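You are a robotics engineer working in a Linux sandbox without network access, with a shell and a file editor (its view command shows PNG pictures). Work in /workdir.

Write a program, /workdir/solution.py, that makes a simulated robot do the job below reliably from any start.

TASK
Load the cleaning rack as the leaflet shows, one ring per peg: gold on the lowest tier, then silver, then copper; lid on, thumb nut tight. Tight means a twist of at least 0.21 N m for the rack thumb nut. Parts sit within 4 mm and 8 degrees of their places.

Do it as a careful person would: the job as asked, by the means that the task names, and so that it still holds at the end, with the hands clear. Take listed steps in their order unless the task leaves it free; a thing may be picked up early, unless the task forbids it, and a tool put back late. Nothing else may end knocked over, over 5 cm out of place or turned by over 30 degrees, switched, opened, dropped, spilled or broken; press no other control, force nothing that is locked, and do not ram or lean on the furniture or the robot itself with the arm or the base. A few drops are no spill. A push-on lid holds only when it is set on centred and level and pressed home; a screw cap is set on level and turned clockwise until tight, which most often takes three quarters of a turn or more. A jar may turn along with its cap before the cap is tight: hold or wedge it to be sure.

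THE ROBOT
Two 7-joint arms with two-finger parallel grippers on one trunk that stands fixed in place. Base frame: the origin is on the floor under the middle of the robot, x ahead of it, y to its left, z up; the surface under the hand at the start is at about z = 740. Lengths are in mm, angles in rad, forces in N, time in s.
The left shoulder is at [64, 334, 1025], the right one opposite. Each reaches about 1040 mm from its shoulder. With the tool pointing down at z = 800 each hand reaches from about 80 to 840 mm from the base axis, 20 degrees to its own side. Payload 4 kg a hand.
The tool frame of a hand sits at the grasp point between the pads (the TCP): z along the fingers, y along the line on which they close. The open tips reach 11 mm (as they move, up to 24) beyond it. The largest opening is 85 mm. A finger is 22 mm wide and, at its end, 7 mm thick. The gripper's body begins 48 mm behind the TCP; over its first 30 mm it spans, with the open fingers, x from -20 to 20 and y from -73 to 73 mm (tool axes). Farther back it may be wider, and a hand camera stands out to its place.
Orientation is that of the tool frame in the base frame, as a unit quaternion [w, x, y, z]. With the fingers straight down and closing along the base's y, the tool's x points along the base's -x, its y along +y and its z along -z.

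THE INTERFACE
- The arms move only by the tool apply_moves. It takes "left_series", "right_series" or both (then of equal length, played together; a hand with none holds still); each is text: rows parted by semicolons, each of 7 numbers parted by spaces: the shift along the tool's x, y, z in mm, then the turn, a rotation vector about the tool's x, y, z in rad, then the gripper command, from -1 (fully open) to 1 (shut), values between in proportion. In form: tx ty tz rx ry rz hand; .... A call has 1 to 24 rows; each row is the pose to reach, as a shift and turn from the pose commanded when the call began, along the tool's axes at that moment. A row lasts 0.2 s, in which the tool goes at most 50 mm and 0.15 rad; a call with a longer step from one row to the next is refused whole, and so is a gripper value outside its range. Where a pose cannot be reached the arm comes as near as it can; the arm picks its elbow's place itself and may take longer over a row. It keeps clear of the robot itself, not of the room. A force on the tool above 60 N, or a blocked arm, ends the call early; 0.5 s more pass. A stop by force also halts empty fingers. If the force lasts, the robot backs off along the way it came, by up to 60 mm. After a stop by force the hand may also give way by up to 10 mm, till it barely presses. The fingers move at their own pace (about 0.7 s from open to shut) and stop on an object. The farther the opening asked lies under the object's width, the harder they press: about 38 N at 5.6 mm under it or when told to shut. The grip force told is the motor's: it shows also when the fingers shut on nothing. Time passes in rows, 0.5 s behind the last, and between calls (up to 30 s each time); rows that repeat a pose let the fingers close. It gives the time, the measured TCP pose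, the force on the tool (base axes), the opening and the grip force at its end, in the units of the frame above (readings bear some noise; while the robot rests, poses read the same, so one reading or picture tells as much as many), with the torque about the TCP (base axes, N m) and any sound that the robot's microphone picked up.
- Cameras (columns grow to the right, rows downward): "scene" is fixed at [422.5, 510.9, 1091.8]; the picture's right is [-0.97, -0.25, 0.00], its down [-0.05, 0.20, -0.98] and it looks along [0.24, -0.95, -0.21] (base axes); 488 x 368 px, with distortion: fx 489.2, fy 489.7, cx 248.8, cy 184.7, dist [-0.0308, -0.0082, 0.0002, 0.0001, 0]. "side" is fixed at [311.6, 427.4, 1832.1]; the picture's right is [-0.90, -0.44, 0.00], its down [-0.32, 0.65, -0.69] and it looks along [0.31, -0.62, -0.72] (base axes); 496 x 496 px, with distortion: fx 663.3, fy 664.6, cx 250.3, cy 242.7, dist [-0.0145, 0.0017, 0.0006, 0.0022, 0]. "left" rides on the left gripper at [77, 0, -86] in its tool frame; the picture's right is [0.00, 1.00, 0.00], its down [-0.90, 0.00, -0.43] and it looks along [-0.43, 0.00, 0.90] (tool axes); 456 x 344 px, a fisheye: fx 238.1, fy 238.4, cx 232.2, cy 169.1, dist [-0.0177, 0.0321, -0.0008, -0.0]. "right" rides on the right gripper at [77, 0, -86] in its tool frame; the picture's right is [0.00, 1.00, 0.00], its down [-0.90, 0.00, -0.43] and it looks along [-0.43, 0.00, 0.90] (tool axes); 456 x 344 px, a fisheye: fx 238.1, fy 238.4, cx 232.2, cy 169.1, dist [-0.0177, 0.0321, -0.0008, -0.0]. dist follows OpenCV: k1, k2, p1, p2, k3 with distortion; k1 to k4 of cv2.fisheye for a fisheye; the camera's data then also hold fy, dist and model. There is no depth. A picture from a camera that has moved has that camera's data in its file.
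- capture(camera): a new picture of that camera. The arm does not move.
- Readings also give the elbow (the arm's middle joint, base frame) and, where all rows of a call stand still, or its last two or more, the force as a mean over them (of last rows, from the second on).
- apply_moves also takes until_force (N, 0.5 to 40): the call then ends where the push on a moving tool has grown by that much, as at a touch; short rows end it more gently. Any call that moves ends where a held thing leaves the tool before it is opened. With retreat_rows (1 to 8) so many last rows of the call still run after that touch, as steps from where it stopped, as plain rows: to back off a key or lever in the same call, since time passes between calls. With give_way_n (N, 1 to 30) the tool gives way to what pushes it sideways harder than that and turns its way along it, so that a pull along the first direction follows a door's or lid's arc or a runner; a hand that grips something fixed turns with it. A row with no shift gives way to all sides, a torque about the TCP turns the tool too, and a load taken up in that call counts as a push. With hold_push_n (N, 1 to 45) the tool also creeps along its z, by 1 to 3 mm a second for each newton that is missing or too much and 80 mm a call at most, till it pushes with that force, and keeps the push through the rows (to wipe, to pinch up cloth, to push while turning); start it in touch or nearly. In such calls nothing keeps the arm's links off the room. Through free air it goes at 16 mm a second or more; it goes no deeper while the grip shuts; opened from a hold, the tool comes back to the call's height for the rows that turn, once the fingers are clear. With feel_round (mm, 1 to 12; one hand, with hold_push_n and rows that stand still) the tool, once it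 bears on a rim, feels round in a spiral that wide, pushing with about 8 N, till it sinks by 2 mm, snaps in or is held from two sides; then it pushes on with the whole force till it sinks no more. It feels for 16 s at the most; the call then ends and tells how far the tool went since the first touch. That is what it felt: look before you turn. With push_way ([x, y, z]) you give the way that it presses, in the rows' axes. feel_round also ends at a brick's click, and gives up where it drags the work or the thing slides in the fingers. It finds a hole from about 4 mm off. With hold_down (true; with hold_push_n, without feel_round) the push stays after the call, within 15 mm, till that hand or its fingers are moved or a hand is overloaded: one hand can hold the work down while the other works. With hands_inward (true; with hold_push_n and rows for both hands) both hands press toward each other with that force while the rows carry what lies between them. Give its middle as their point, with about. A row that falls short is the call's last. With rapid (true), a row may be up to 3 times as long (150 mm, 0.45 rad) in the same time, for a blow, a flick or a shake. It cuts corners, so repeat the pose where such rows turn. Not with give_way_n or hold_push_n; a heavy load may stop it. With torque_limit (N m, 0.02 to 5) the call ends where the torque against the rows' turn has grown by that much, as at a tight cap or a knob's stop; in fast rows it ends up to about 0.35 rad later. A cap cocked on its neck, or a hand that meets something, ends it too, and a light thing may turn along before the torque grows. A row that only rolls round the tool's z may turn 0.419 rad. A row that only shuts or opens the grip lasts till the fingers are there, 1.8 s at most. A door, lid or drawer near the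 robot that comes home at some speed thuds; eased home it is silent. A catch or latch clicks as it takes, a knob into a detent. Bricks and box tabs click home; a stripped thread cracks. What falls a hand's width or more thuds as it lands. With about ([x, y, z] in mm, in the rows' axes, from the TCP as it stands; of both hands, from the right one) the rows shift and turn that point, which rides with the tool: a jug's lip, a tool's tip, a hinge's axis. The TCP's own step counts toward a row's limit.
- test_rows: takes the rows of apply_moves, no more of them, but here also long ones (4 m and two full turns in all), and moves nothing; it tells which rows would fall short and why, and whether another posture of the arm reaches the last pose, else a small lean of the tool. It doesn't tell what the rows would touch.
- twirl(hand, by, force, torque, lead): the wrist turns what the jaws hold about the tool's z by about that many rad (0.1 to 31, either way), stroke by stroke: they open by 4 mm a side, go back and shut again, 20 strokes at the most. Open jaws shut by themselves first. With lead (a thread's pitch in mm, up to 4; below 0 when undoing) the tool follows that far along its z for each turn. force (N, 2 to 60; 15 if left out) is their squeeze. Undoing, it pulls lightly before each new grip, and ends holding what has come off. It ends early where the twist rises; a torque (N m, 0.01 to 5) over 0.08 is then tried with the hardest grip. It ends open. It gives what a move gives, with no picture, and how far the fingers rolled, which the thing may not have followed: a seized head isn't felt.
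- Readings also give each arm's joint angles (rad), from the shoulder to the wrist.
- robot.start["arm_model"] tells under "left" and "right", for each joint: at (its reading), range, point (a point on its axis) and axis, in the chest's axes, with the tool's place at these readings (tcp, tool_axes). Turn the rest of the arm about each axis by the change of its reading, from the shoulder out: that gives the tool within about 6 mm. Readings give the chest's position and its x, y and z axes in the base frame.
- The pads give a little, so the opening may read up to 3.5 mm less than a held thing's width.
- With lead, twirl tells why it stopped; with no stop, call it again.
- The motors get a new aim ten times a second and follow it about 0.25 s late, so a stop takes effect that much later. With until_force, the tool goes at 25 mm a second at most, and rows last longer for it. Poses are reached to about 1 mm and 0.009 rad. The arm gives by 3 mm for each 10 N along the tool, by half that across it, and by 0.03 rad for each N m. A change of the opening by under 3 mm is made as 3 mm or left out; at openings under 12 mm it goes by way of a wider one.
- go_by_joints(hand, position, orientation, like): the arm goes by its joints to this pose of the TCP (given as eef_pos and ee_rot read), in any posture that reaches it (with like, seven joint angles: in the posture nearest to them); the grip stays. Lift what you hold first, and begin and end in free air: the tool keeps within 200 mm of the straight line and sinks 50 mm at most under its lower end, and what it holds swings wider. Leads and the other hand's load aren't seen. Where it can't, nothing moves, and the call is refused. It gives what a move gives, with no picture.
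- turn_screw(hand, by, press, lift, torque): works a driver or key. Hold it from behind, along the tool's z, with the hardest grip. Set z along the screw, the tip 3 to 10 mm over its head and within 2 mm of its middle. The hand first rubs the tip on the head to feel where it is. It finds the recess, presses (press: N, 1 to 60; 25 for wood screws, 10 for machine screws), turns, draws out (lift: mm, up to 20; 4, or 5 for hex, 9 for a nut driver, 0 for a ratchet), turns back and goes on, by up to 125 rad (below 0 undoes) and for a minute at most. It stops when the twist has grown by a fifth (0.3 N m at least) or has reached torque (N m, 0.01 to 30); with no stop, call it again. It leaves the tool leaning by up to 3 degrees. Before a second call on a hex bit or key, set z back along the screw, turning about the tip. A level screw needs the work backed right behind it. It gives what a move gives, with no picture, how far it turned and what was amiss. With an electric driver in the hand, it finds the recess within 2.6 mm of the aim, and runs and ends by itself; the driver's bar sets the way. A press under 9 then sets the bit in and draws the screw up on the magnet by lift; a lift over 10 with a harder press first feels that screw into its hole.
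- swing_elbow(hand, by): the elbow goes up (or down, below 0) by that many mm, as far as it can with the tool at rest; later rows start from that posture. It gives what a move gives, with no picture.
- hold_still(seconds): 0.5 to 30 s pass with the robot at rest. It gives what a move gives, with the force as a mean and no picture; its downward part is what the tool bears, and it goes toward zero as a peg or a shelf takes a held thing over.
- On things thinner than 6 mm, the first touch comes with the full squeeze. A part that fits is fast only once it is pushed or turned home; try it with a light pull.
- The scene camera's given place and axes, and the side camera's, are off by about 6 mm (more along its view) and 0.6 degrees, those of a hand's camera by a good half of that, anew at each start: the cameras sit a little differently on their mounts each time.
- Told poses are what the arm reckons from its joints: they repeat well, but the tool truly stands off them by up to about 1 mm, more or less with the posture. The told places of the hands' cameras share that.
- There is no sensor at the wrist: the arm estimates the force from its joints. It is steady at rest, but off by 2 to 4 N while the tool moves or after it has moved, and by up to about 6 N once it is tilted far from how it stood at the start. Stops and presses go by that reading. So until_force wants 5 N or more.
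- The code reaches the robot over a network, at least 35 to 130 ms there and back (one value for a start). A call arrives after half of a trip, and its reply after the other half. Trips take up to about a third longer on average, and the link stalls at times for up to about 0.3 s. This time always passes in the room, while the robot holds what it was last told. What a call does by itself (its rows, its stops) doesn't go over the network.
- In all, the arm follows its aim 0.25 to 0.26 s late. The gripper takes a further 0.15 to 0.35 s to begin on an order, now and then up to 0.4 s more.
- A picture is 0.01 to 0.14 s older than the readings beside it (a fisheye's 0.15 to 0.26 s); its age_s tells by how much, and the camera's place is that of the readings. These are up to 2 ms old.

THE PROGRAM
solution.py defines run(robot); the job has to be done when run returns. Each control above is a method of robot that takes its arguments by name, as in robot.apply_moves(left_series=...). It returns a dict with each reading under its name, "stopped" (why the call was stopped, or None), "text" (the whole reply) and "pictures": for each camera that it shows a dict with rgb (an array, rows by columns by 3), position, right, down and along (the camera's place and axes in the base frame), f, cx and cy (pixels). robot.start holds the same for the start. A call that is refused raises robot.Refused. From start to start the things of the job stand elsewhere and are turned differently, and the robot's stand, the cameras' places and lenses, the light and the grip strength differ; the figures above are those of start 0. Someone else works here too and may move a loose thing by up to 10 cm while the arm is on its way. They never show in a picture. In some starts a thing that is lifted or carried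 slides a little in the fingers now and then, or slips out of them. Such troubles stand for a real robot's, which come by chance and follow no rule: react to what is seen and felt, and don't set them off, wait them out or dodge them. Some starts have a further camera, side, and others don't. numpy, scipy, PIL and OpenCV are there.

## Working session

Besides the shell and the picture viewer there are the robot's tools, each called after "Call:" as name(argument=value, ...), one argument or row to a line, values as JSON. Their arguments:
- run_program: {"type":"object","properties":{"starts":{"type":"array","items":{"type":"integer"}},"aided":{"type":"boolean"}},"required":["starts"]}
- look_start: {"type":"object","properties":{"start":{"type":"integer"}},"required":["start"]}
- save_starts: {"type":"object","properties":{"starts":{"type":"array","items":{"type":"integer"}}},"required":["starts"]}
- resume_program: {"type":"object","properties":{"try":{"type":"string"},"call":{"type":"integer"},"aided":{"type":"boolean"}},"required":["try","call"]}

Start 0 reads:
clock: 0.0
left_eef_pos: [376.2, 14.1, 991.3]
left_ee_rot: [0.0, 0.0, 1.0, -0.001]
left_contact_force: [0.0, 0.0, 0.0]
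left_moment: [0.0, 0.0, 0.0]
left_gripper_width: 85.2
left_gripper_force: 0.0
left_joint angles: [0.764, 0.375, -0.024, 1.571, 0.009, 1.194, 2.351]
left_elbow: [175.0, 227.0, 1415.9]
right_eef_pos: [483.1, -483.6, 1054.4]
right_ee_rot: [0.001, -0.001, 1.0, 0.0]
right_contact_force: [0.0, 0.0, 0.0]
right_moment: [0.0, 0.0, 0.0]
right_gripper_width: 85.2
right_gripper_force: 0.0
right_joint angles: [0.216, 0.414, 0.866, 1.436, -0.314, 1.435, -2.489]
right_elbow: [230.8, -300.0, 1408.2]
chest position: [0.0, 0.1, 1024.7]
chest axes: [[1.0, 0.0, 0.0], [0.0, 1.0, 0.0], [0.0, 0.0, 1.0]]
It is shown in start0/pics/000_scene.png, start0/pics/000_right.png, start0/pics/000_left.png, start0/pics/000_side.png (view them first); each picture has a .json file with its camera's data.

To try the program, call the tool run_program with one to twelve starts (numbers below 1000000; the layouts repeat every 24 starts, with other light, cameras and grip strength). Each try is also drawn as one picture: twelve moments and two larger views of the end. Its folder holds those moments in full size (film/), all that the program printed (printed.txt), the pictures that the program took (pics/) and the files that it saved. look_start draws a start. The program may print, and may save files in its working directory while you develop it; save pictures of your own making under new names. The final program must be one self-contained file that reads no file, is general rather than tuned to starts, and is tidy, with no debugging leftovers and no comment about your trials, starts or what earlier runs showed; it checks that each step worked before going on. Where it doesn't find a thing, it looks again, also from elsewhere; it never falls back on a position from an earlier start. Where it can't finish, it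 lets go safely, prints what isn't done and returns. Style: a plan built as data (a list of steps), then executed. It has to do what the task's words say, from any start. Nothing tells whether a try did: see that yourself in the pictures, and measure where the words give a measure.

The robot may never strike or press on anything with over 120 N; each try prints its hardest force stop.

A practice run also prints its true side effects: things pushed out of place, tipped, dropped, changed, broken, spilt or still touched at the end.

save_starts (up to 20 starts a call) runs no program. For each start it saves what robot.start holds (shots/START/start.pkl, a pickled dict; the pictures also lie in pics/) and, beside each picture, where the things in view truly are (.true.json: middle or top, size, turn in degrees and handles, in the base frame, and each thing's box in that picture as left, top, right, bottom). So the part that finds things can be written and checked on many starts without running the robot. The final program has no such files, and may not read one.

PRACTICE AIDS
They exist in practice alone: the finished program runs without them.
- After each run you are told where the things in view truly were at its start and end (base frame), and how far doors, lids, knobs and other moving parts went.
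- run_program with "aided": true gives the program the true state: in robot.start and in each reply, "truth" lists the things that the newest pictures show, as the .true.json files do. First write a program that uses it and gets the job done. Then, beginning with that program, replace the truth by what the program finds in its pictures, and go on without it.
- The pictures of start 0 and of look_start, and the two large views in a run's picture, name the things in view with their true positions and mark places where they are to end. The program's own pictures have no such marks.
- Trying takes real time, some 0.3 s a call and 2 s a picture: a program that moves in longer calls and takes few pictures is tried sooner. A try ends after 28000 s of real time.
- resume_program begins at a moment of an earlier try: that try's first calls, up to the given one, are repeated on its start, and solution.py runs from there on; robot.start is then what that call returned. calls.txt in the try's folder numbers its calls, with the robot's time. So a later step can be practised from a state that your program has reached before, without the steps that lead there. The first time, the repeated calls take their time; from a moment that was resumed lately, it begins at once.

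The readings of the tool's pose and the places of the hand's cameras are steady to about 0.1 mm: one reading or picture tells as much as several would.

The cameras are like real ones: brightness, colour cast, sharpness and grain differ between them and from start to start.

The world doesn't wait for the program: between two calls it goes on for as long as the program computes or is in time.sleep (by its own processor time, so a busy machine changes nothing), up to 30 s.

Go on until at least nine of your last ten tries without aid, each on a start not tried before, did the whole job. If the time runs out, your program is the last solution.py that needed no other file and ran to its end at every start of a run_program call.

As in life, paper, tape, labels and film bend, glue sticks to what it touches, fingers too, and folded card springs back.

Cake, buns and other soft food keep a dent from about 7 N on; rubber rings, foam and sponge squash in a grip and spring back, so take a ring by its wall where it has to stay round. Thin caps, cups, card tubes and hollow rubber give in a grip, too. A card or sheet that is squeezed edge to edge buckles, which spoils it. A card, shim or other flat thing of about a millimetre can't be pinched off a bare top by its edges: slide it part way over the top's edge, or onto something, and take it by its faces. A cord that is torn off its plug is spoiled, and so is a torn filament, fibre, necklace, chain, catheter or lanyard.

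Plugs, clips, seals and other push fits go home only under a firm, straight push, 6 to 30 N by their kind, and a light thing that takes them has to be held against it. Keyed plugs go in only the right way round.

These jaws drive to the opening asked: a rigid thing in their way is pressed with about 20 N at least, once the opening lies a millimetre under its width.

```bash
cd /workdir; ls -laR . | head -60; for f in start0/pics/*.json; do echo $f; cat $f; echo; done; nproc; free -g; python3 -c "import cv2, scipy, numpy; print(cv2.__version__, scipy.__version__, numpy.__version__)"
```

```text
.:
total 16
drwxr-xr-x  4 agent agent 4096 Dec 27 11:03 .
drwxr-xr-x 22 root  root  4096 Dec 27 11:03 ..
drwxr-xr-x  2 agent agent 4096 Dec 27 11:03 pics
drwxr-xr-x  3 agent agent 4096 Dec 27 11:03 start0

./pics:
total 8
drwxr-xr-x 2 agent agent 4096 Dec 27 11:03 .
drwxr-xr-x 4 agent agent 4096 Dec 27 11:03 ..

./start0:
total 12
drwxr-xr-x 3 agent agent 4096 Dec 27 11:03 .
drwxr-xr-x 4 agent agent 4096 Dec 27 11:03 ..
drwxr-xr-x 2 agent agent 4096 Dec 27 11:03 pics

./start0/pics:
total 1144
drwxr-xr-x 2 agent agent   4096 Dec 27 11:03 .
drwxr-xr-x 3 agent agent   4096 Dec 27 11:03 ..
-rw-r--r-- 1 agent agent    269 Jan  1  1970 000_left.json
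-rw-r--r-- 1 agent agent 230412 Jan  1  1970 000_left.png
-rw-r--r-- 1 agent agent    270 Jan  1  1970 000_right.json
-rw-r--r-- 1 agent agent 232619 Jan  1  1970 000_right.png
-rw-r--r-- 1 agent agent    276 Jan  1  1970 000_scene.json
-rw-r--r-- 1 agent agent 273620 Jan  1  1970 000_scene.png
-rw-r--r-- 1 agent agent    273 Jan  1  1970 000_side.json
-rw-r--r-- 1 agent agent 404312 Jan  1  1970 000_side.png
start0/pics/000_left.json
{"position": [299.6, 15.5, 1077.7], "right": [-0.0012, 1.0, -0.0013], "down": [0.9023, 0.0016, 0.4311], "along": [0.4311, -0.0006, -0.9023], "f": 238.1, "cx": 232.2, "cy": 169.1, "fy": 238.4, "dist": [-0.0177, 0.0321, -0.0008, -0.0], "model": "fisheye", "age_s": 0.179}
start0/pics/000_right.json
{"position": [405.2, -484.9, 1140.2], "right": [-0.0028, 1.0, -0.0005], "down": [0.9017, 0.0028, 0.4324], "along": [0.4324, 0.0008, -0.9017], "f": 238.1, "cx": 232.2, "cy": 169.1, "fy": 238.4, "dist": [-0.0177, 0.0321, -0.0008, -0.0], "model": "fisheye", "age_s": 0.252}
start0/pics/000_scene.json
{"position": [422.5, 510.9, 1091.8], "right": [-0.9683, -0.2497, 0.0], "down": [-0.0524, 0.2033, -0.9777], "along": [0.2442, -0.9467, -0.2099], "f": 489.2, "cx": 248.8, "cy": 184.7, "fy": 489.7, "dist": [-0.0308, -0.0082, 0.0002, 0.0001, 0], "model": "radial", "age_s": 0.023}
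start0/pics/000_side.json
{"position": [311.6, 427.4, 1832.1], "right": [-0.8972, -0.4415, 0.0], "down": [-0.319, 0.6481, -0.6915], "along": [0.3053, -0.6205, -0.7224], "f": 663.3, "cx": 250.3, "cy": 242.7, "fy": 664.6, "dist": [-0.0145, 0.0017, 0.0006, 0.0022, 0], "model": "radial", "age_s": 0.04}
2
               total        used        free      shared  buff/cache   available
Mem:               3           0           3           0           0           3
Swap:              0           0           0
4.12.0 1.16.1 2.3.5
```

View /workdir/start0/pics/000_scene.png

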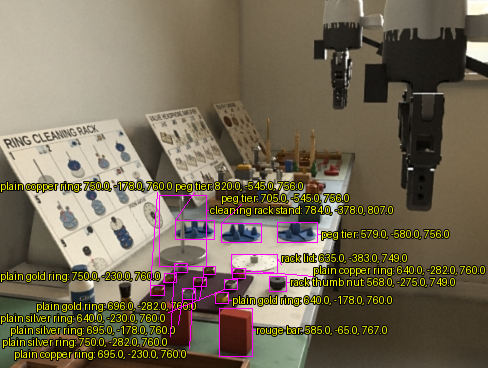

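View /workdir/start0/pics/000_side.png

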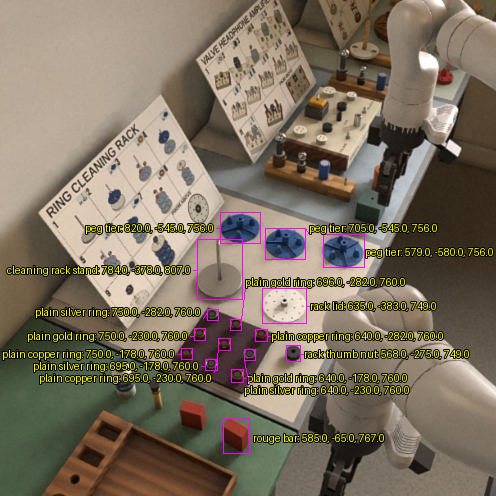

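View /workdir/start0/pics/000_left.png

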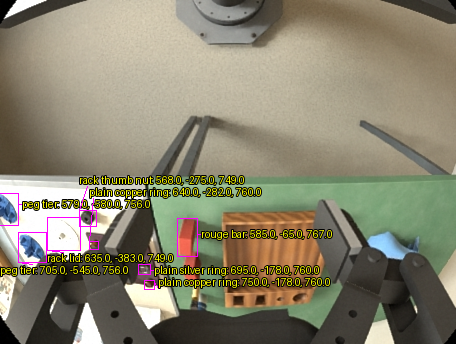

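View /workdir/start0/pics/000_right.png

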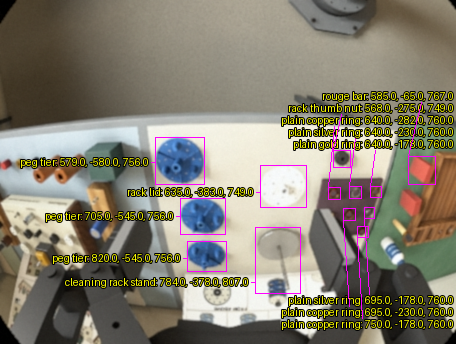

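Call:
save_starts(
  starts=[0,1,2,3,4,5,6,7,8,9,10,11],
)

```text
shots/0: start.pkl, pics/000_scene.true.json, pics/000_right.true.json, pics/000_left.true.json, pics/000_side.true.json
shots/1: start.pkl, pics/000_scene.true.json, pics/000_right.true.json, pics/000_left.true.json, pics/000_side.true.json
shots/2: start.pkl, pics/000_scene.true.json, pics/000_right.true.json, pics/000_left.true.json, pics/000_side.true.json
shots/3: start.pkl, pics/000_scene.true.json, pics/000_right.true.json, pics/000_left.true.json, pics/000_side.true.json
shots/4: start.pkl, pics/000_scene.true.json, pics/000_right.true.json, pics/000_left.true.json, pics/000_side.true.json
shots/5: start.pkl, pics/000_scene.true.json, pics/000_right.true.json, pics/000_left.true.json, pics/000_side.true.json
shots/6: start.pkl, pics/000_scene.true.json, pics/000_right.true.json, pics/000_left.true.json, pics/000_side.true.json
shots/7: start.pkl, pics/000_scene.true.json, pics/000_right.true.json, pics/000_left.true.json, pics/000_side.true.json
shots/8: start.pkl, pics/000_scene.true.json, pics/000_right.true.json, pics/000_left.true.json, pics/000_side.true.json
shots/9: start.pkl, pics/000_scene.true.json, pics/000_right.true.json, pics/000_left.true.json, pics/000_side.true.json
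shots/10: start.pkl, pics/000_scene.true.json, pics/000_right.true.json, pics/000_left.true.json, pics/000_side.true.json
shots/11: start.pkl, pics/000_scene.true.json, pics/000_right.true.json, pics/000_left.true.json, pics/000_side.true.json
```

```bash
cd /workdir; ls -R shots/0; cat shots/0/pics/000_side.true.json; echo; python3 -c "
import pickle, numpy as np
s=pickle.load(open('shots/0/start.pkl','rb'))
for k,v in s.items():
    if k=='pictures':
        for c,p in v.items(): print(c,{a:(b if a!='rgb' else b.shape) for a,b in p.items()})
    else: print(k,repr(v))
"
```

```text
shots/0:
pics
start.pkl

shots/0/pics:
000_left.json
000_left.png
000_left.true.json
000_right.json
000_right.png
000_right.true.json
000_scene.json
000_scene.png
000_scene.true.json
000_side.json
000_side.png
000_side.true.json
{"time_s": 0.0, "things": [{"name": "cleaning rack stand", "centre": [784.0, -378.0, 807.0], "size": [96.0, 96.0, 134.0], "yaw": 85.0, "tilt": 0, "foot_top_z": [740.0, 874.0], "box": [197, 239, 242, 299]}, {"name": "peg tier", "centre": [579.0, -580.0, 756.0], "size": [91.0, 91.0, 31.0], "yaw": -89.0, "tilt": 0, "foot_top_z": [740.0, 771.0], "box": [323, 234, 364, 267]}, {"name": "plain gold ring", "centre": [640.0, -178.0, 760.0], "size": [22.0, 22.0, 8.0], "yaw": -90.0, "tilt": 0, "foot_top_z": [756.0, 764.0], "box": [231, 369, 243, 382]}, {"name": "plain gold ring", "centre": [696.0, -282.0, 760.0], "size": [22.0, 22.0, 8.0], "yaw": -88.0, "tilt": 0, "foot_top_z": [756.0, 764.0], "box": [230, 319, 241, 330]}, {"name": "plain gold ring", "centre": [750.0, -230.0, 760.0], "size": [22.0, 22.0, 8.0], "yaw": -90.0, "tilt": 0, "foot_top_z": [756.0, 764.0], "box": [194, 328, 205, 340]}, {"name": "peg tier", "centre": [705.0, -545.0, 756.0], "size": [91.0, 91.0, 31.0],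 "yaw": -65.0, "tilt": 0, "foot_top_z": [740.0, 771.0], "box": [265, 228, 305, 259]}, {"name": "plain silver ring", "centre": [640.0, -230.0, 760.0], "size": [22.0, 22.0, 8.0], "yaw": -90.0, "tilt": 0, "foot_top_z": [756.0, 764.0], "box": [244, 349, 255, 360]}, {"name": "plain silver ring", "centre": [695.0, -178.0, 760.0], "size": [22.0, 22.0, 8.0], "yaw": -90.0, "tilt": 0, "foot_top_z": [756.0, 764.0], "box": [205, 359, 217, 370]}, {"name": "plain silver ring", "centre": [750.0, -282.0, 760.0], "size": [22.0, 22.0, 8.0], "yaw": -90.0, "tilt": 0, "foot_top_z": [756.0, 764.0], "box": [207, 309, 218, 320]}, {"name": "peg tier", "centre": [820.0, -545.0, 756.0], "size": [91.0, 91.0, 31.0], "yaw": -40.0, "tilt": 0, "foot_top_z": [740.0, 771.0], "box": [220, 212, 260, 243]}, {"name": "plain copper ring", "centre": [640.0, -282.0, 760.0], "size": [22.0, 22.0, 8.0], "yaw": -90.0, "tilt": 0, "foot_top_z": [756.0, 764.0], "box": [255, 329, 267, 341]}, {"name": "plain copper ring", "centre": [695.0, -230.0, 760.0], "size": [22.0, 22.0, 8.0], "yaw": -90.0, "tilt": 0, "foot_top_z": [756.0, 764.0], "box": [218, 338, 230, 350]}, {"name": "plain copper ring", "centre": [750.0, -178.0, 760.0], "size": [22.0, 22.0, 8.0], "yaw": -90.0, "tilt": 0, "foot_top_z": [756.0, 764.0], "box": [181, 348, 192, 359]}, {"name": "rack lid", "centre": [635.0, -383.0, 749.0], "size": [91.0, 91.0, 17.0], "yaw": 94.0, "tilt": 0, "foot_top_z": [740.0, 757.0], "box": [262, 288, 306, 323]}, {"name": "rack thumb nut", "centre": [568.0, -275.0, 749.0], "size": [30.0, 30.0, 18.0], "yaw": -124.0, "tilt": 0, "foot_top_z": [740.0, 758.0], "box": [286, 345, 300, 361]}, {"name": "rouge bar", "centre": [585.0, -65.0, 767.0], "size": [22.0, 40.0, 55.0], "yaw": -96.0, "tilt": 0, "foot_top_z": [740.0, 795.0], "box": [223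, 418, 249, 453]}]}
stopped None
text 'clock: 0.0\nleft_eef_pos: [376.2, 14.1, 991.3]\nleft_ee_rot: [0.0, 0.0, 1.0, -0.001]\nleft_contact_force: [0.0, 0.0, 0.0]\nleft_moment: [0.0, 0.0, 0.0]\nleft_gripper_width: 85.2\nleft_gripper_force: 0.0\nleft_joint angles: [0.764, 0.375, -0.024, 1.571, 0.009, 1.194, 2.351]\nleft_elbow: [175.0, 227.0, 1415.9]\nright_eef_pos: [483.1, -483.6, 1054.4]\nright_ee_rot: [0.001, -0.001, 1.0, 0.0]\nright_contact_force: [0.0, 0.0, 0.0]\nright_moment: [0.0, 0.0, 0.0]\nright_gripper_width: 85.2\nright_gripper_force: 0.0\nright_joint angles: [0.216, 0.414, 0.866, 1.436, -0.314, 1.435, -2.489]\nright_elbow: [230.8, -300.0, 1408.2]\nchest position: [0.0, 0.1, 1024.7]\nchest axes: [[1.0, 0.0, 0.0], [0.0, 1.0, 0.0], [0.0, 0.0, 1.0]]'
clock 0.0
left_eef_pos [376.2, 14.1, 991.3]
left_ee_rot [0.0, 0.0, 1.0, -0.001]
left_contact_force [0.0, 0.0, 0.0]
left_moment [0.0, 0.0, 0.0]
left_gripper_width 85.2
left_gripper_force 0.0
left_joint angles [0.764, 0.375, -0.024, 1.571, 0.009, 1.194, 2.351]
left_elbow [175.0, 227.0, 1415.9]
right_eef_pos [483.1, -483.6, 1054.4]
right_ee_rot [0.001, -0.001, 1.0, 0.0]
right_contact_force [0.0, 0.0, 0.0]
right_moment [0.0, 0.0, 0.0]
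right_gripper_width 85.2
right_gripper_force 0.0
right_joint angles [0.216, 0.414, 0.866, 1.436, -0.314, 1.435, -2.489]
right_elbow [230.8, -300.0, 1408.2]
chest position [0.0, 0.1, 1024.7]
chest axes [[1.0, 0.0, 0.0], [0.0, 1.0, 0.0], [0.0, 0.0, 1.0]]
scene {'position': array([ 422.5,  510.9, 1091.8]), 'right': array([-0.9683, -0.2497,  0.    ]), 'down': array([-0.0524,  0.2033, -0.9777]), 'along': array([ 0.2442, -0.9467, -0.2099]), 'f': 489.2, 'cx': 248.8, 'cy': 184.7, 'fy': 489.7, 'dist': array([-0.0308, -0.0082,  0.0002,  0.0001,  0.    ]), 'model': 'radial', 'age_s': 0.023, 'rgb': (368, 488, 3)}
right {'position': array([ 405.2, -484.9, 1140.2]), 'right': array([-2.8e-03,  1.0e+00, -5.0e-04]), 'down': array([0.9017, 0.0028, 0.4324]), 'along': array([ 4.324e-01,  8.000e-04, -9.017e-01]), 'f': 238.1, 'cx': 232.2, 'cy': 169.1, 'fy': 238.4, 'dist': array([-0.0177,  0.0321, -0.0008, -0.    ]), 'model': 'fisheye', 'age_s': 0.252, 'rgb': (344, 456, 3)}
left {'position': array([ 299.6,   15.5, 1077.7]), 'right': array([-0.0012,  1.    , -0.0013]), 'down': array([0.9023, 0.0016, 0.4311]), 'along': array([ 4.311e-01, -6.000e-04, -9.023e-01]), 'f': 238.1, 'cx': 232.2, 'cy': 169.1, 'fy': 238.4, 'dist': array([-0.0177,  0.0321, -0.0008, -0.    ]), 'model': 'fisheye', 'age_s': 0.179, 'rgb': (344, 456, 3)}
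side {'position': array([ 311.6,  427.4, 1832.1]), 'right': array([-0.8972, -0.4415,  0.    ]), 'down': array([-0.319 ,  0.6481, -0.6915]), 'along': array([ 0.3053, -0.6205, -0.7224]), 'f': 663.3, 'cx': 250.3, 'cy': 242.7, 'fy': 664.6, 'dist': array([-0.0145,  0.0017,  0.0006,  0.0022,  0.    ]), 'model': 'radial', 'age_s': 0.04, 'rgb': (496, 496, 3)}
arm_model {'left': {'at': [0.76358, 0.37612, -0.02531, 1.57062, 0.0089, 1.19433, 2.35096], 'range': [[-3.05433, 3.05433], [-2.19911, 2.19911], [-3.05433, 3.05433], [0.03491, 2.53073], [-3.05433, 3.05433], [-2.04204, 2.04204], [-3.05433, 3.05433]], 'point': [[60.0, 330.0, -128.4], [63.7, 333.9, 0.0], [123.9, 285.1, 195.7], [175.2, 227.1, 391.4], [307.1, 84.8, 315.0], [376.2, 14.6, 276.1], [376.1, 14.3, 108.6]], 'axis': [[0.0, 0.0, -1.0], [0.6916, 0.7223, 0.0], [0.2653, -0.254, 0.9301], [0.7083, 0.7058, -0.0093], [0.6542, -0.6613, -0.367], [0.7107, 0.7035, -0.001], [-0.0002, -0.0012, -1.0]], 'slides': [False, False, False, False, False, False, False], 'tcp': [376.1, 14.1, -33.4], 'tool_axes': [[-1.0, -0.0001, 0.0002], [-0.0001, 1.0, -0.0012], [-0.0002, -0.0012, -1.0]]}, 'right': {'at': [0.21572, 0.41294, 0.86586, 1.43623, -0.31416, 1.43431, -2.48936], 'range': [[-3.05433, 3.05433], [-2.19911, 2.19911], [-3.05433, 3.05433], [0.03491, 2.53073], [-3.05433, 3.05433], [-2.04204, 2.04204], [-3.05433, 3.05433]], 'point': [[60.0, -330.0, -128.4], [61.2, -335.3, 0.0], [145.0, -323.4, 192.7], [230.9, -300.4, 383.5], [398.7, -420.4, 353.4], [482.4, -483.8, 339.1], [482.7, -483.7, 171.7]], 'axis': [[0.0, 0.0, 1.0], [-0.2141, 0.9768, 0.0], [-0.392, -0.0859, -0.916], [0.5427, 0.7823, -0.3056], [-0.7887, 0.5998, 0.1348], [0.6054, 0.7959, 0.0006], [-0.0013, 0.0003, 1.0]], 'slides': [False, False, False, False, False, False, False], 'tcp': [482.9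, -483.7, 29.6], 'tool_axes': [[-1.0, -0.0019, -0.0013], [-0.0019, 1.0, -0.0003], [0.0013, -0.0003, -1.0]]}}
```

Call:
save_starts(
  starts=[12,13,14,15,16,17,18,19,20,21,22,23],
)

```text
shots/12: start.pkl, pics/000_scene.true.json, pics/000_right.true.json, pics/000_left.true.json, pics/000_side.true.json
shots/13: start.pkl, pics/000_scene.true.json, pics/000_right.true.json, pics/000_left.true.json, pics/000_side.true.json
shots/14: start.pkl, pics/000_scene.true.json, pics/000_right.true.json, pics/000_left.true.json, pics/000_side.true.json
shots/15: start.pkl, pics/000_scene.true.json, pics/000_right.true.json, pics/000_left.true.json, pics/000_side.true.json
shots/16: start.pkl, pics/000_scene.true.json, pics/000_right.true.json, pics/000_left.true.json, pics/000_side.true.json
shots/17: start.pkl, pics/000_scene.true.json, pics/000_right.true.json, pics/000_left.true.json, pics/000_side.true.json
shots/18: start.pkl, pics/000_scene.true.json, pics/000_right.true.json, pics/000_left.true.json, pics/000_side.true.json
shots/19: start.pkl, pics/000_scene.true.json, pics/000_right.true.json, pics/000_left.true.json, pics/000_side.true.json
shots/20: start.pkl, pics/000_scene.true.json, pics/000_right.true.json, pics/000_left.true.json, pics/000_side.true.json
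shots/21: start.pkl, pics/000_scene.true.json, pics/000_right.true.json, pics/000_left.true.json, pics/000_side.true.json
shots/22: start.pkl, pics/000_scene.true.json, pics/000_right.true.json, pics/000_left.true.json, pics/000_side.true.json
shots/23: start.pkl, pics/000_scene.true.json, pics/000_right.true.json, pics/000_left.true.json, pics/000_side.true.json
```

```bash
cd /workdir; mkdir -p tools view; cat > tools/summ.py <<'E'
import pickle, json, glob, numpy as np
for i in range(24):
    s=pickle.load(open(f'shots/{i}/start.pkl','rb'))
    th={}
    for f in glob.glob(f'shots/{i}/pics/*.true.json'):
        for t in json.load(open(f))['things']:
            th[(t['name'],tuple(t['centre']))]=t
    print('==',i,list(s['pictures']),'L',s['left_eef_pos'],s['left_ee_rot'],'R',s['right_eef_pos'],s['right_ee_rot'],'chest',s['chest position'], 'scene', s['pictures']['scene']['position'])
    for k in sorted(th):
        t=th[k]; print('   ',t['name'],t['centre'],t['size'],t['yaw'],t['foot_top_z'])
E
python3 tools/summ.py | head -150
```

```text
== 0 ['scene', 'right', 'left', 'side'] L [376.2, 14.1, 991.3] [0.0, 0.0, 1.0, -0.001] R [483.1, -483.6, 1054.4] [0.001, -0.001, 1.0, 0.0] chest [0.0, 0.1, 1024.7] scene [ 422.5  510.9 1091.8]
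    cleaning rack stand [784.0, -378.0, 807.0] [96.0, 96.0, 134.0] 85.0 [740.0, 874.0]
    peg tier [579.0, -580.0, 756.0] [91.0, 91.0, 31.0] -89.0 [740.0, 771.0]
    peg tier [705.0, -545.0, 756.0] [91.0, 91.0, 31.0] -65.0 [740.0, 771.0]
    peg tier [820.0, -545.0, 756.0] [91.0, 91.0, 31.0] -40.0 [740.0, 771.0]
    plain copper ring [640.0, -282.0, 760.0] [22.0, 22.0, 8.0] -90.0 [756.0, 764.0]
    plain copper ring [695.0, -230.0, 760.0] [22.0, 22.0, 8.0] -90.0 [756.0, 764.0]
    plain copper ring [750.0, -178.0, 760.0] [22.0, 22.0, 8.0] -90.0 [756.0, 764.0]
    plain gold ring [640.0, -178.0, 760.0] [22.0, 22.0, 8.0] -90.0 [756.0, 764.0]
    plain gold ring [696.0, -282.0, 760.0] [22.0, 22.0, 8.0] -88.0 [756.0, 764.0]
    plain gold ring [750.0, -230.0, 760.0] [22.0, 22.0, 8.0] -90.0 [756.0, 764.0]
    plain silver ring [640.0, -230.0, 760.0] [22.0, 22.0, 8.0] -90.0 [756.0, 764.0]
    plain silver ring [695.0, -178.0, 760.0] [22.0, 22.0, 8.0] -90.0 [756.0, 764.0]
    plain silver ring [750.0, -282.0, 760.0] [22.0, 22.0, 8.0] -90.0 [756.0, 764.0]
    rack lid [635.0, -383.0, 749.0] [91.0, 91.0, 17.0] 94.0 [740.0, 757.0]
    rack thumb nut [568.0, -275.0, 749.0] [30.0, 30.0, 18.0] -124.0 [740.0, 758.0]
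    rouge bar [585.0, -65.0, 767.0] [22.0, 40.0, 55.0] -96.0 [740.0, 795.0]
== 1 ['scene', 'right', 'left', 'side'] L [376.0, 4.3, 1022.0] [0.0, 0.001, 1.0, 0.0] R [407.7, -411.7, 1088.3] [0.001, 0.0, 1.0, -0.001] chest [0.1, -0.1, 1024.9] scene [  467.9 -1123.3  1252.6]
    cleaning rack stand [732.0, -424.0, 807.0] [96.0, 96.0, 134.0] -86.0 [740.0, 874.0]
    peg tier [565.0, -580.0, 756.0] [91.0, 91.0, 31.0] 45.0 [740.0, 771.0]
    peg tier [705.0, -595.0, 756.0] [91.0, 91.0, 31.0] -65.0 [740.0, 771.0]
    peg tier [820.0, -595.0, 756.0] [91.0, 91.0, 31.0] -40.0 [740.0, 771.0]
    plain copper ring [640.0, -332.0, 760.0] [22.0, 22.0, 8.0] -90.0 [756.0, 764.0]
    plain copper ring [695.0, -280.0, 760.0] [22.0, 22.0, 8.0] -90.0 [756.0, 764.0]
    plain copper ring [750.0, -228.0, 760.0] [22.0, 22.0, 8.0] -90.0 [756.0, 764.0]
    plain gold ring [640.0, -228.0, 760.0] [22.0, 22.0, 8.0] -90.0 [756.0, 764.0]
    plain gold ring [695.0, -332.0, 760.0] [22.0, 22.0, 8.0] -90.0 [756.0, 764.0]
    plain gold ring [750.0, -280.0, 760.0] [22.0, 22.0, 8.0] -90.0 [756.0, 764.0]
    plain silver ring [640.0, -280.0, 760.0] [22.0, 22.0, 8.0] -90.0 [756.0, 764.0]
    plain silver ring [695.0, -228.0, 760.0] [22.0, 22.0, 8.0] -90.0 [756.0, 764.0]
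    plain silver ring [750.0, -332.0, 760.0] [22.0, 22.0, 8.0] -90.0 [756.0, 764.0]
    rack lid [569.0, -430.0, 749.0] [91.0, 91.0, 17.0] -94.0 [740.0, 757.0]
    rack thumb nut [832.0, -380.0, 749.0] [30.0, 30.0, 18.0] -30.0 [740.0, 758.0]
    rouge bar [585.0, -115.0, 767.0] [22.0, 40.0, 55.0] -96.0 [740.0, 795.0]
== 2 ['scene', 'right', 'left', 'side'] L [375.3, -23.0, 1053.7] [-0.001, 0.0, 1.0, 0.001] R [480.4, -401.9, 998.3] [-0.001, 0.001, 1.0, 0.002] chest [0.1, 0.0, 1024.8] scene [ 425.6  485.2 1163. ]
    cleaning rack stand [742.0, -329.0, 807.0] [96.0, 96.0, 134.0] 141.0 [740.0, 874.0]
    peg tier [555.0, -467.0, 756.0] [91.0, 91.0, 31.0] -62.0 [740.0, 771.0]
    peg tier [689.0, -506.0, 756.0] [91.0, 91.0, 31.0] -73.0 [740.0, 771.0]
    peg tier [820.0, -495.0, 756.0] [91.0, 91.0, 31.0] -40.0 [740.0, 771.0]
    plain copper ring [640.0, -232.0, 760.0] [22.0, 22.0, 8.0] -90.0 [756.0, 764.0]
    plain copper ring [695.0, -180.0, 760.0] [22.0, 22.0, 8.0] -90.0 [756.0, 764.0]
    plain copper ring [750.0, -128.0, 760.0] [22.0, 22.0, 8.0] -90.0 [756.0, 764.0]
    plain gold ring [640.0, -128.0, 760.0] [22.0, 22.0, 8.0] -90.0 [756.0, 764.0]
    plain gold ring [695.0, -232.0, 760.0] [22.0, 22.0, 8.0] -90.0 [756.0, 764.0]
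    plain gold ring [749.0, -179.0, 760.0] [22.0, 22.0, 8.0] -86.0 [756.0, 764.0]
    plain silver ring [640.0, -180.0, 760.0] [22.0, 22.0, 8.0] -90.0 [756.0, 764.0]
    plain silver ring [695.0, -128.0, 760.0] [22.0, 22.0, 8.0] -90.0 [756.0, 764.0]
    plain silver ring [750.0, -232.0, 760.0] [22.0, 22.0, 8.0] -90.0 [756.0, 764.0]
    rack lid [568.0, -323.0, 749.0] [91.0, 91.0, 17.0] 22.0 [740.0, 757.0]
    rack thumb nut [556.0, -207.0, 749.0] [30.0, 30.0, 18.0] 140.0 [740.0, 758.0]
    rouge bar [585.0, -15.0, 767.0] [22.0, 40.0, 55.0] -96.0 [740.0, 795.0]
== 3 ['scene', 'right', 'left', 'side'] L [375.6, 25.2, 1026.8] [0.0, 0.0, 1.0, 0.0] R [542.6, -521.3, 990.4] [0.0, 0.0, 1.0, 0.0] chest [0.1, -0.0, 1024.8] scene [  409.5 -1092.3  1137.4]
    cleaning rack stand [714.0, -352.0, 807.0] [96.0, 96.0, 134.0] -75.0 [740.0, 874.0]
    peg tier [567.0, -548.0, 756.0] [91.0, 91.0, 31.0] 100.0 [740.0, 771.0]
    peg tier [705.0, -495.0, 756.0] [91.0, 91.0, 31.0] -65.0 [740.0, 771.0]
    peg tier [820.0, -495.0, 756.0] [91.0, 91.0, 31.0] -40.0 [740.0, 771.0]
    plain copper ring [640.0, -232.0, 760.0] [22.0, 22.0, 8.0] -90.0 [756.0, 764.0]
    plain copper ring [695.0, -180.0, 760.0] [22.0, 22.0, 8.0] -90.0 [756.0, 764.0]
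    plain copper ring [750.0, -128.0, 760.0] [22.0, 22.0, 8.0] -90.0 [756.0, 764.0]
    plain gold ring [640.0, -128.0, 760.0] [22.0, 22.0, 8.0] -90.0 [756.0, 764.0]
    plain gold ring [695.0, -232.0, 760.0] [22.0, 22.0, 8.0] -90.0 [756.0, 764.0]
    plain gold ring [750.0, -180.0, 760.0] [22.0, 22.0, 8.0] -90.0 [756.0, 764.0]
    plain silver ring [640.0, -180.0, 760.0] [22.0, 22.0, 8.0] -90.0 [756.0, 764.0]
    plain silver ring [695.0, -128.0, 760.0] [22.0, 22.0, 8.0] -90.0 [756.0, 764.0]
    plain silver ring [750.0, -232.0, 760.0] [22.0, 22.0, 8.0] -90.0 [756.0, 764.0]
    rack lid [585.0, -341.0, 749.0] [91.0, 91.0, 17.0] -96.0 [740.0, 757.0]
    rack thumb nut [575.0, -237.0, 749.0] [30.0, 30.0, 18.0] -109.0 [740.0, 758.0]
    transformer cover [565.0, -670.0, 766.0] [56.0, 56.0, 53.0] -90.0 [740.0, 793.0]
== 4 ['scene', 'right', 'left', 'side'] L [375.9, -11.4, 1006.6] [0.0, 0.001, 1.0, 0.0] R [413.2, -457.6, 1091.4] [0.0, 0.001, 1.0, 0.0] chest [0.0, -0.2, 1024.8] scene [  249.3 -1024.1  1156.3]
    cleaning rack stand [782.0, -315.0, 807.0] [96.0, 96.0, 134.0] 100.0 [740.0, 874.0]
    peg tier [539.0, -540.0, 756.0] [91.0, 91.0, 31.0] 131.0 [740.0, 771.0]
    peg tier [687.0, -446.0, 756.0] [91.0, 91.0, 31.0] -72.0 [740.0, 771.0]
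    peg tier [820.0, -495.0, 756.0] [91.0, 91.0, 31.0] -40.0 [740.0, 771.0]
    plain copper ring [640.0, -232.0, 760.0] [22.0, 22.0, 8.0] -90.0 [756.0, 764.0]
    plain copper ring [695.0, -180.0, 760.0] [22.0, 22.0, 8.0] -90.0 [756.0, 764.0]
    plain copper ring [750.0, -128.0, 760.0] [22.0, 22.0, 8.0] -90.0 [756.0, 764.0]
    plain gold ring [640.0, -128.0, 760.0] [22.0, 22.0, 8.0] -90.0 [756.0, 764.0]
    plain gold ring [695.0, -232.0, 760.0] [22.0, 22.0, 8.0] -90.0 [756.0, 764.0]
    plain gold ring [730.0, -176.0, 756.0] [22.0, 22.0, 8.0] -93.0 [747.0, 765.0]
    plain silver ring [640.0, -180.0, 760.0] [22.0, 22.0, 8.0] -90.0 [756.0, 764.0]
    plain silver ring [695.0, -128.0, 760.0] [22.0, 22.0, 8.0] -90.0 [756.0, 764.0]
    plain silver ring [750.0, -232.0, 760.0] [22.0, 22.0, 8.0] -90.0 [756.0, 764.0]
    rack lid [538.0, -312.0, 749.0] [91.0, 91.0, 17.0] -62.0 [740.0, 757.0]
    rack thumb nut [551.0, -196.0, 749.0] [30.0, 30.0, 18.0] 115.0 [740.0, 758.0]
    rouge bar [585.0, -15.0, 767.0] [22.0, 40.0, 55.0] -96.0 [740.0, 795.0]
== 5 ['scene', 'right', 'left', 'side'] L [454.2, -71.1, 1046.4] [0.0, 0.0, 1.0, 0.0] R [400.4, -538.9, 1091.2] [0.0, 0.0, 1.0, 0.0] chest [-0.0, -0.0, 1024.8] scene [  256.1 -1050.3  1257.3]
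    cleaning rack stand [690.0, -449.0, 807.0] [96.0, 96.0, 134.0] -7.0 [740.0, 874.0]
    peg tier [567.0, -646.0, 756.0] [91.0, 91.0, 31.0] -51.0 [740.0, 771.0]
    peg tier [762.0, -648.0, 756.0] [91.0, 91.0, 31.0] 20.0 [740.0, 771.0]
    peg tier [808.0, -469.0, 756.0] [91.0, 91.0, 31.0] -90.0 [740.0, 771.0]
    plain copper ring [640.0, -332.0, 760.0] [22.0, 22.0, 8.0] -90.0 [756.0, 764.0]
    plain copper ring [695.0, -279.0, 760.0] [22.0, 22.0, 8.0] -88.0 [756.0, 764.0]
    plain copper ring [751.0, -228.0, 760.0] [22.0, 22.0, 8.0] -87.0 [756.0, 764.0]
    plain gold ring [640.0, -228.0, 760.0] [22.0, 22.0, 8.0] -90.0 [756.0, 764.0]
    plain gold ring [695.0, -332.0, 760.0] [22.0, 22.0, 8.0] -90.0 [756.0, 764.0]
    plain gold ring [750.0, -280.0, 760.0] [22.0, 22.0, 8.0] -90.0 [756.0, 764.0]
    plain silver ring [640.0, -280.0, 760.0] [22.0, 22.0, 8.0] -90.0 [756.0, 764.0]
    plain silver ring [695.0, -228.0, 760.0] [22.0, 22.0, 8.0] -90.0 [756.0, 764.0]
    plain silver ring [750.0, -332.0, 760.0] [22.0, 22.0, 8.0] -90.0 [756.0, 764.0]
    rack lid [571.0, -448.0, 749.0] [91.0, 91.0, 17.0] 6.0 [740.0, 757.0]
    rack thumb nut [566.0, -236.0, 749.0] [30.0, 30.0, 18.0] 60.0 [740.0, 758.0]
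    rouge bar [585.0, -115.0, 767.0] [22.0, 40.0, 55.0] -96.0 [740.0, 795.0]
== 6 ['scene', 'right', 'left', 'side'] L [375.5, 20.0, 1026.8] [0.001, 0.002, 1.0, -0.001] R [508.6, -488.5, 1027.4] [0.0, 0.001, 1.0, 0.0] chest [-0.0, 0.1, 1024.9] scene [  478.9 -1144.1  1172.6]
    cleaning rack stand [725.0, -393.0, 807.0] [96.0, 96.0, 134.0] -107.0 [740.0, 874.0]
    peg tier [528.0, -530.0, 756.0] [91.0, 91.0, 31.0] -77.0 [740.0, 771.0]
    peg tier [671.0, -532.0, 756.0] [91.0, 91.0, 31.0] -80.0 [740.0, 771.0]
    peg tier [815.0, -589.0, 756.0] [91.0, 91.0, 31.0] -29.0 [740.0, 771.0]
    plain copper ring [640.0, -282.0, 760.0] [22.0, 22.0, 8.0] -90.0 [756.0, 764.0]
    plain copper ring [695.0, -230.0, 760.0] [22.0, 22.0, 8.0] -90.0 [756.0, 764.0]
    plain copper ring [750.0, -178.0, 760.0] [22.0, 22.0, 8.0] -90.0 [756.0, 764.0]
    plain gold ring [640.0, -178.0, 760.0] [22.0, 22.0, 8.0] -90.0 [756.0, 764.0]
    plain gold ring [695.0, -282.0, 760.0] [22.0, 22.0, 8.0] -90.0 [756.0, 764.0]
    plain gold ring [750.0, -230.0, 760.0] [22.0, 22.0, 8.0] -90.0 [756.0, 764.0]
    plain silver ring [640.0, -230.0, 760.0] [22.0, 22.0, 8.0] -90.0 [756.0, 764.0]
    plain silver ring [695.0, -178.0, 760.0] [22.0, 22.0, 8.0] -90.0 [756.0, 764.0]
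    plain silver ring [750.0, -282.0, 760.0] [22.0, 22.0, 8.0] -90.0 [756.0, 764.0]
    rack lid [583.0, -386.0, 749.0] [91.0, 91.0, 17.0] -61.0 [740.0, 757.0]
    rack thumb nut [829.0, -292.0, 749.0] [30.0, 30.0, 18.0] -67.0 [740.0, 758.0]
    rouge bar [585.0, -65.0, 767.0] [22.0, 40.0, 55.0] -96.0 [740.0, 795.0]
== 7 ['scene', 'right', 'left', 'side'] L [541.5, -45.7, 1089.3] [0.0, 0.001, 1.0, 0.0] R [522.7, -515.2, 1032.8] [0.001, -0.001, 1.0, 0.0] chest [0.1, -0.1, 1024.9] scene [ 356.4  756.7 1178. ]
    cleaning rack stand [676.0, -356.0, 807.0] [96.0, 96.0, 134.0] -100.0 [740.0, 874.0]
    peg tier [556.0, -538.0, 756.0] [91.0, 91.0, 31.0] -142.0 [740.0, 771.0]
    peg tier [692.0, -487.0, 756.0] [91.0, 91.0, 31.0] -72.0 [740.0, 771.0]
    peg tier [820.0, -495.0, 756.0] [91.0, 91.0, 31.0] -40.0 [740.0, 771.0]
    plain copper ring [640.0, -232.0, 760.0] [22.0, 22.0, 8.0] -90.0 [756.0, 764.0]
    plain copper ring [695.0, -180.0, 760.0] [22.0, 22.0, 8.0] -90.0 [756.0, 764.0]
    plain copper ring [750.0, -130.0, 760.0] [22.0, 22.0, 8.0] -99.0 [756.0, 764.0]
    plain gold ring [640.0, -128.0, 760.0] [22.0, 22.0, 8.0] -90.0 [756.0, 764.0]
    plain gold ring [695.0, -232.0, 760.0] [22.0, 22.0, 8.0] -90.0 [756.0, 764.0]
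    plain gold ring [749.0, -180.0, 760.0] [22.0, 22.0, 8.0] -121.0 [756.0, 764.0]
    plain silver ring [640.0, -180.0, 760.0] [22.0, 22.0, 8.0] -90.0 [756.0, 764.0]
    plain silver ring [695.0, -128.0, 760.0] [22.0, 22.0, 8.0] -90.0 [756.0, 764.0]
    plain silver ring [750.0, -232.0, 760.0] [22.0, 22.0, 8.0] -90.0 [756.0, 764.0]
    rack lid [539.0, -341.0, 749.0] [91.0, 91.0, 17.0] 19.0 [740.0, 757.0]
    rack thumb nut [841.0, -263.0, 749.0] [30.0, 30.0, 18.0] -113.0 [740.0, 758.0]
    transformer cover [565.0, -670.0, 766.0] [56.0, 56.0, 53.0] -90.0 [740.0, 793.0]
== 8 ['scene', 'right', 'left', 'side'] L [542.6, 24.9, 1067.0] [0.0, 0.001, 1.0, 0.0] R [510.6, -479.6, 1017.2] [0.0, 0.001, 1.0, -0.001] chest [0.0, 0.1, 1024.8] scene [ 430.6  500.8 1076.6]
    cleaning rack stand [707.0, -356.0, 807.0] [96.0, 96.0, 134.0] 9.0 [740.0, 874.0]
    peg tier [567.0, -422.0, 756.0] [91.0, 91.0, 31.0] -119.0 [740.0, 771.0]
    peg tier [705.0, -495.0, 756.0] [91.0, 91.0, 31.0] -65.0 [740.0, 771.0]
    peg tier [820.0, -495.0, 756.0] [91.0, 91.0, 31.0] -40.0 [740.0, 771.0]
    plain copper ring [640.0, -232.0, 760.0] [22.0, 22.0, 8.0] -90.0 [756.0, 764.0]
    plain copper ring [695.0, -181.0, 760.0] [22.0, 22.0, 8.0] -72.0 [756.0, 764.0]
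    plain copper ring [750.0, -128.0, 760.0] [22.0, 22.0, 8.0] -90.0 [756.0, 764.0]
    plain gold ring [640.0, -128.0, 760.0] [22.0, 22.0, 8.0] -90.0 [756.0, 764.0]
    plain gold ring [695.0, -232.0, 760.0] [22.0, 22.0, 8.0] -90.0 [756.0, 764.0]
    plain gold ring [750.0, -180.0, 760.0] [22.0, 22.0, 8.0] -90.0 [756.0, 764.0]
    plain silver ring [640.0, -180.0, 760.0] [22.0, 22.0, 8.0] -90.0 [756.0, 764.0]
    plain silver ring [695.0, -128.0, 760.0] [22.0, 22.0, 8.0] -90.0 [756.0, 764.0]
    plain silver ring [750.0, -232.0, 760.0] [22.0, 22.0, 8.0] -90.0 [756.0, 764.0]Traceback (most recent call last):
  File "/workdir/tools/summ.py", line 10, in <module>
    t=th[k]; print('   ',t['name'],t['centre'],t['size'],t['yaw'],t['foot_top_z'])
             ~~~~~^^^^^^^^^^^^^^^^^^^^^^^^^^^^^^^^^^^^^^^^^^^^^^^^^^^^^^^^^^^^^^^^
BrokenPipeError: [Errno 32] Broken pipe
```

```bash
cd /workdir; python3 -c "
from PIL import Image
for c in ['scene','side','right']:
    im=Image.open(f'shots/0/pics/000_{c}.png'); im.resize((im.width*3,im.height*3),Image.LANCZOS).save(f'view/s0_{c}.png')
"
```

```text
(no output)
```

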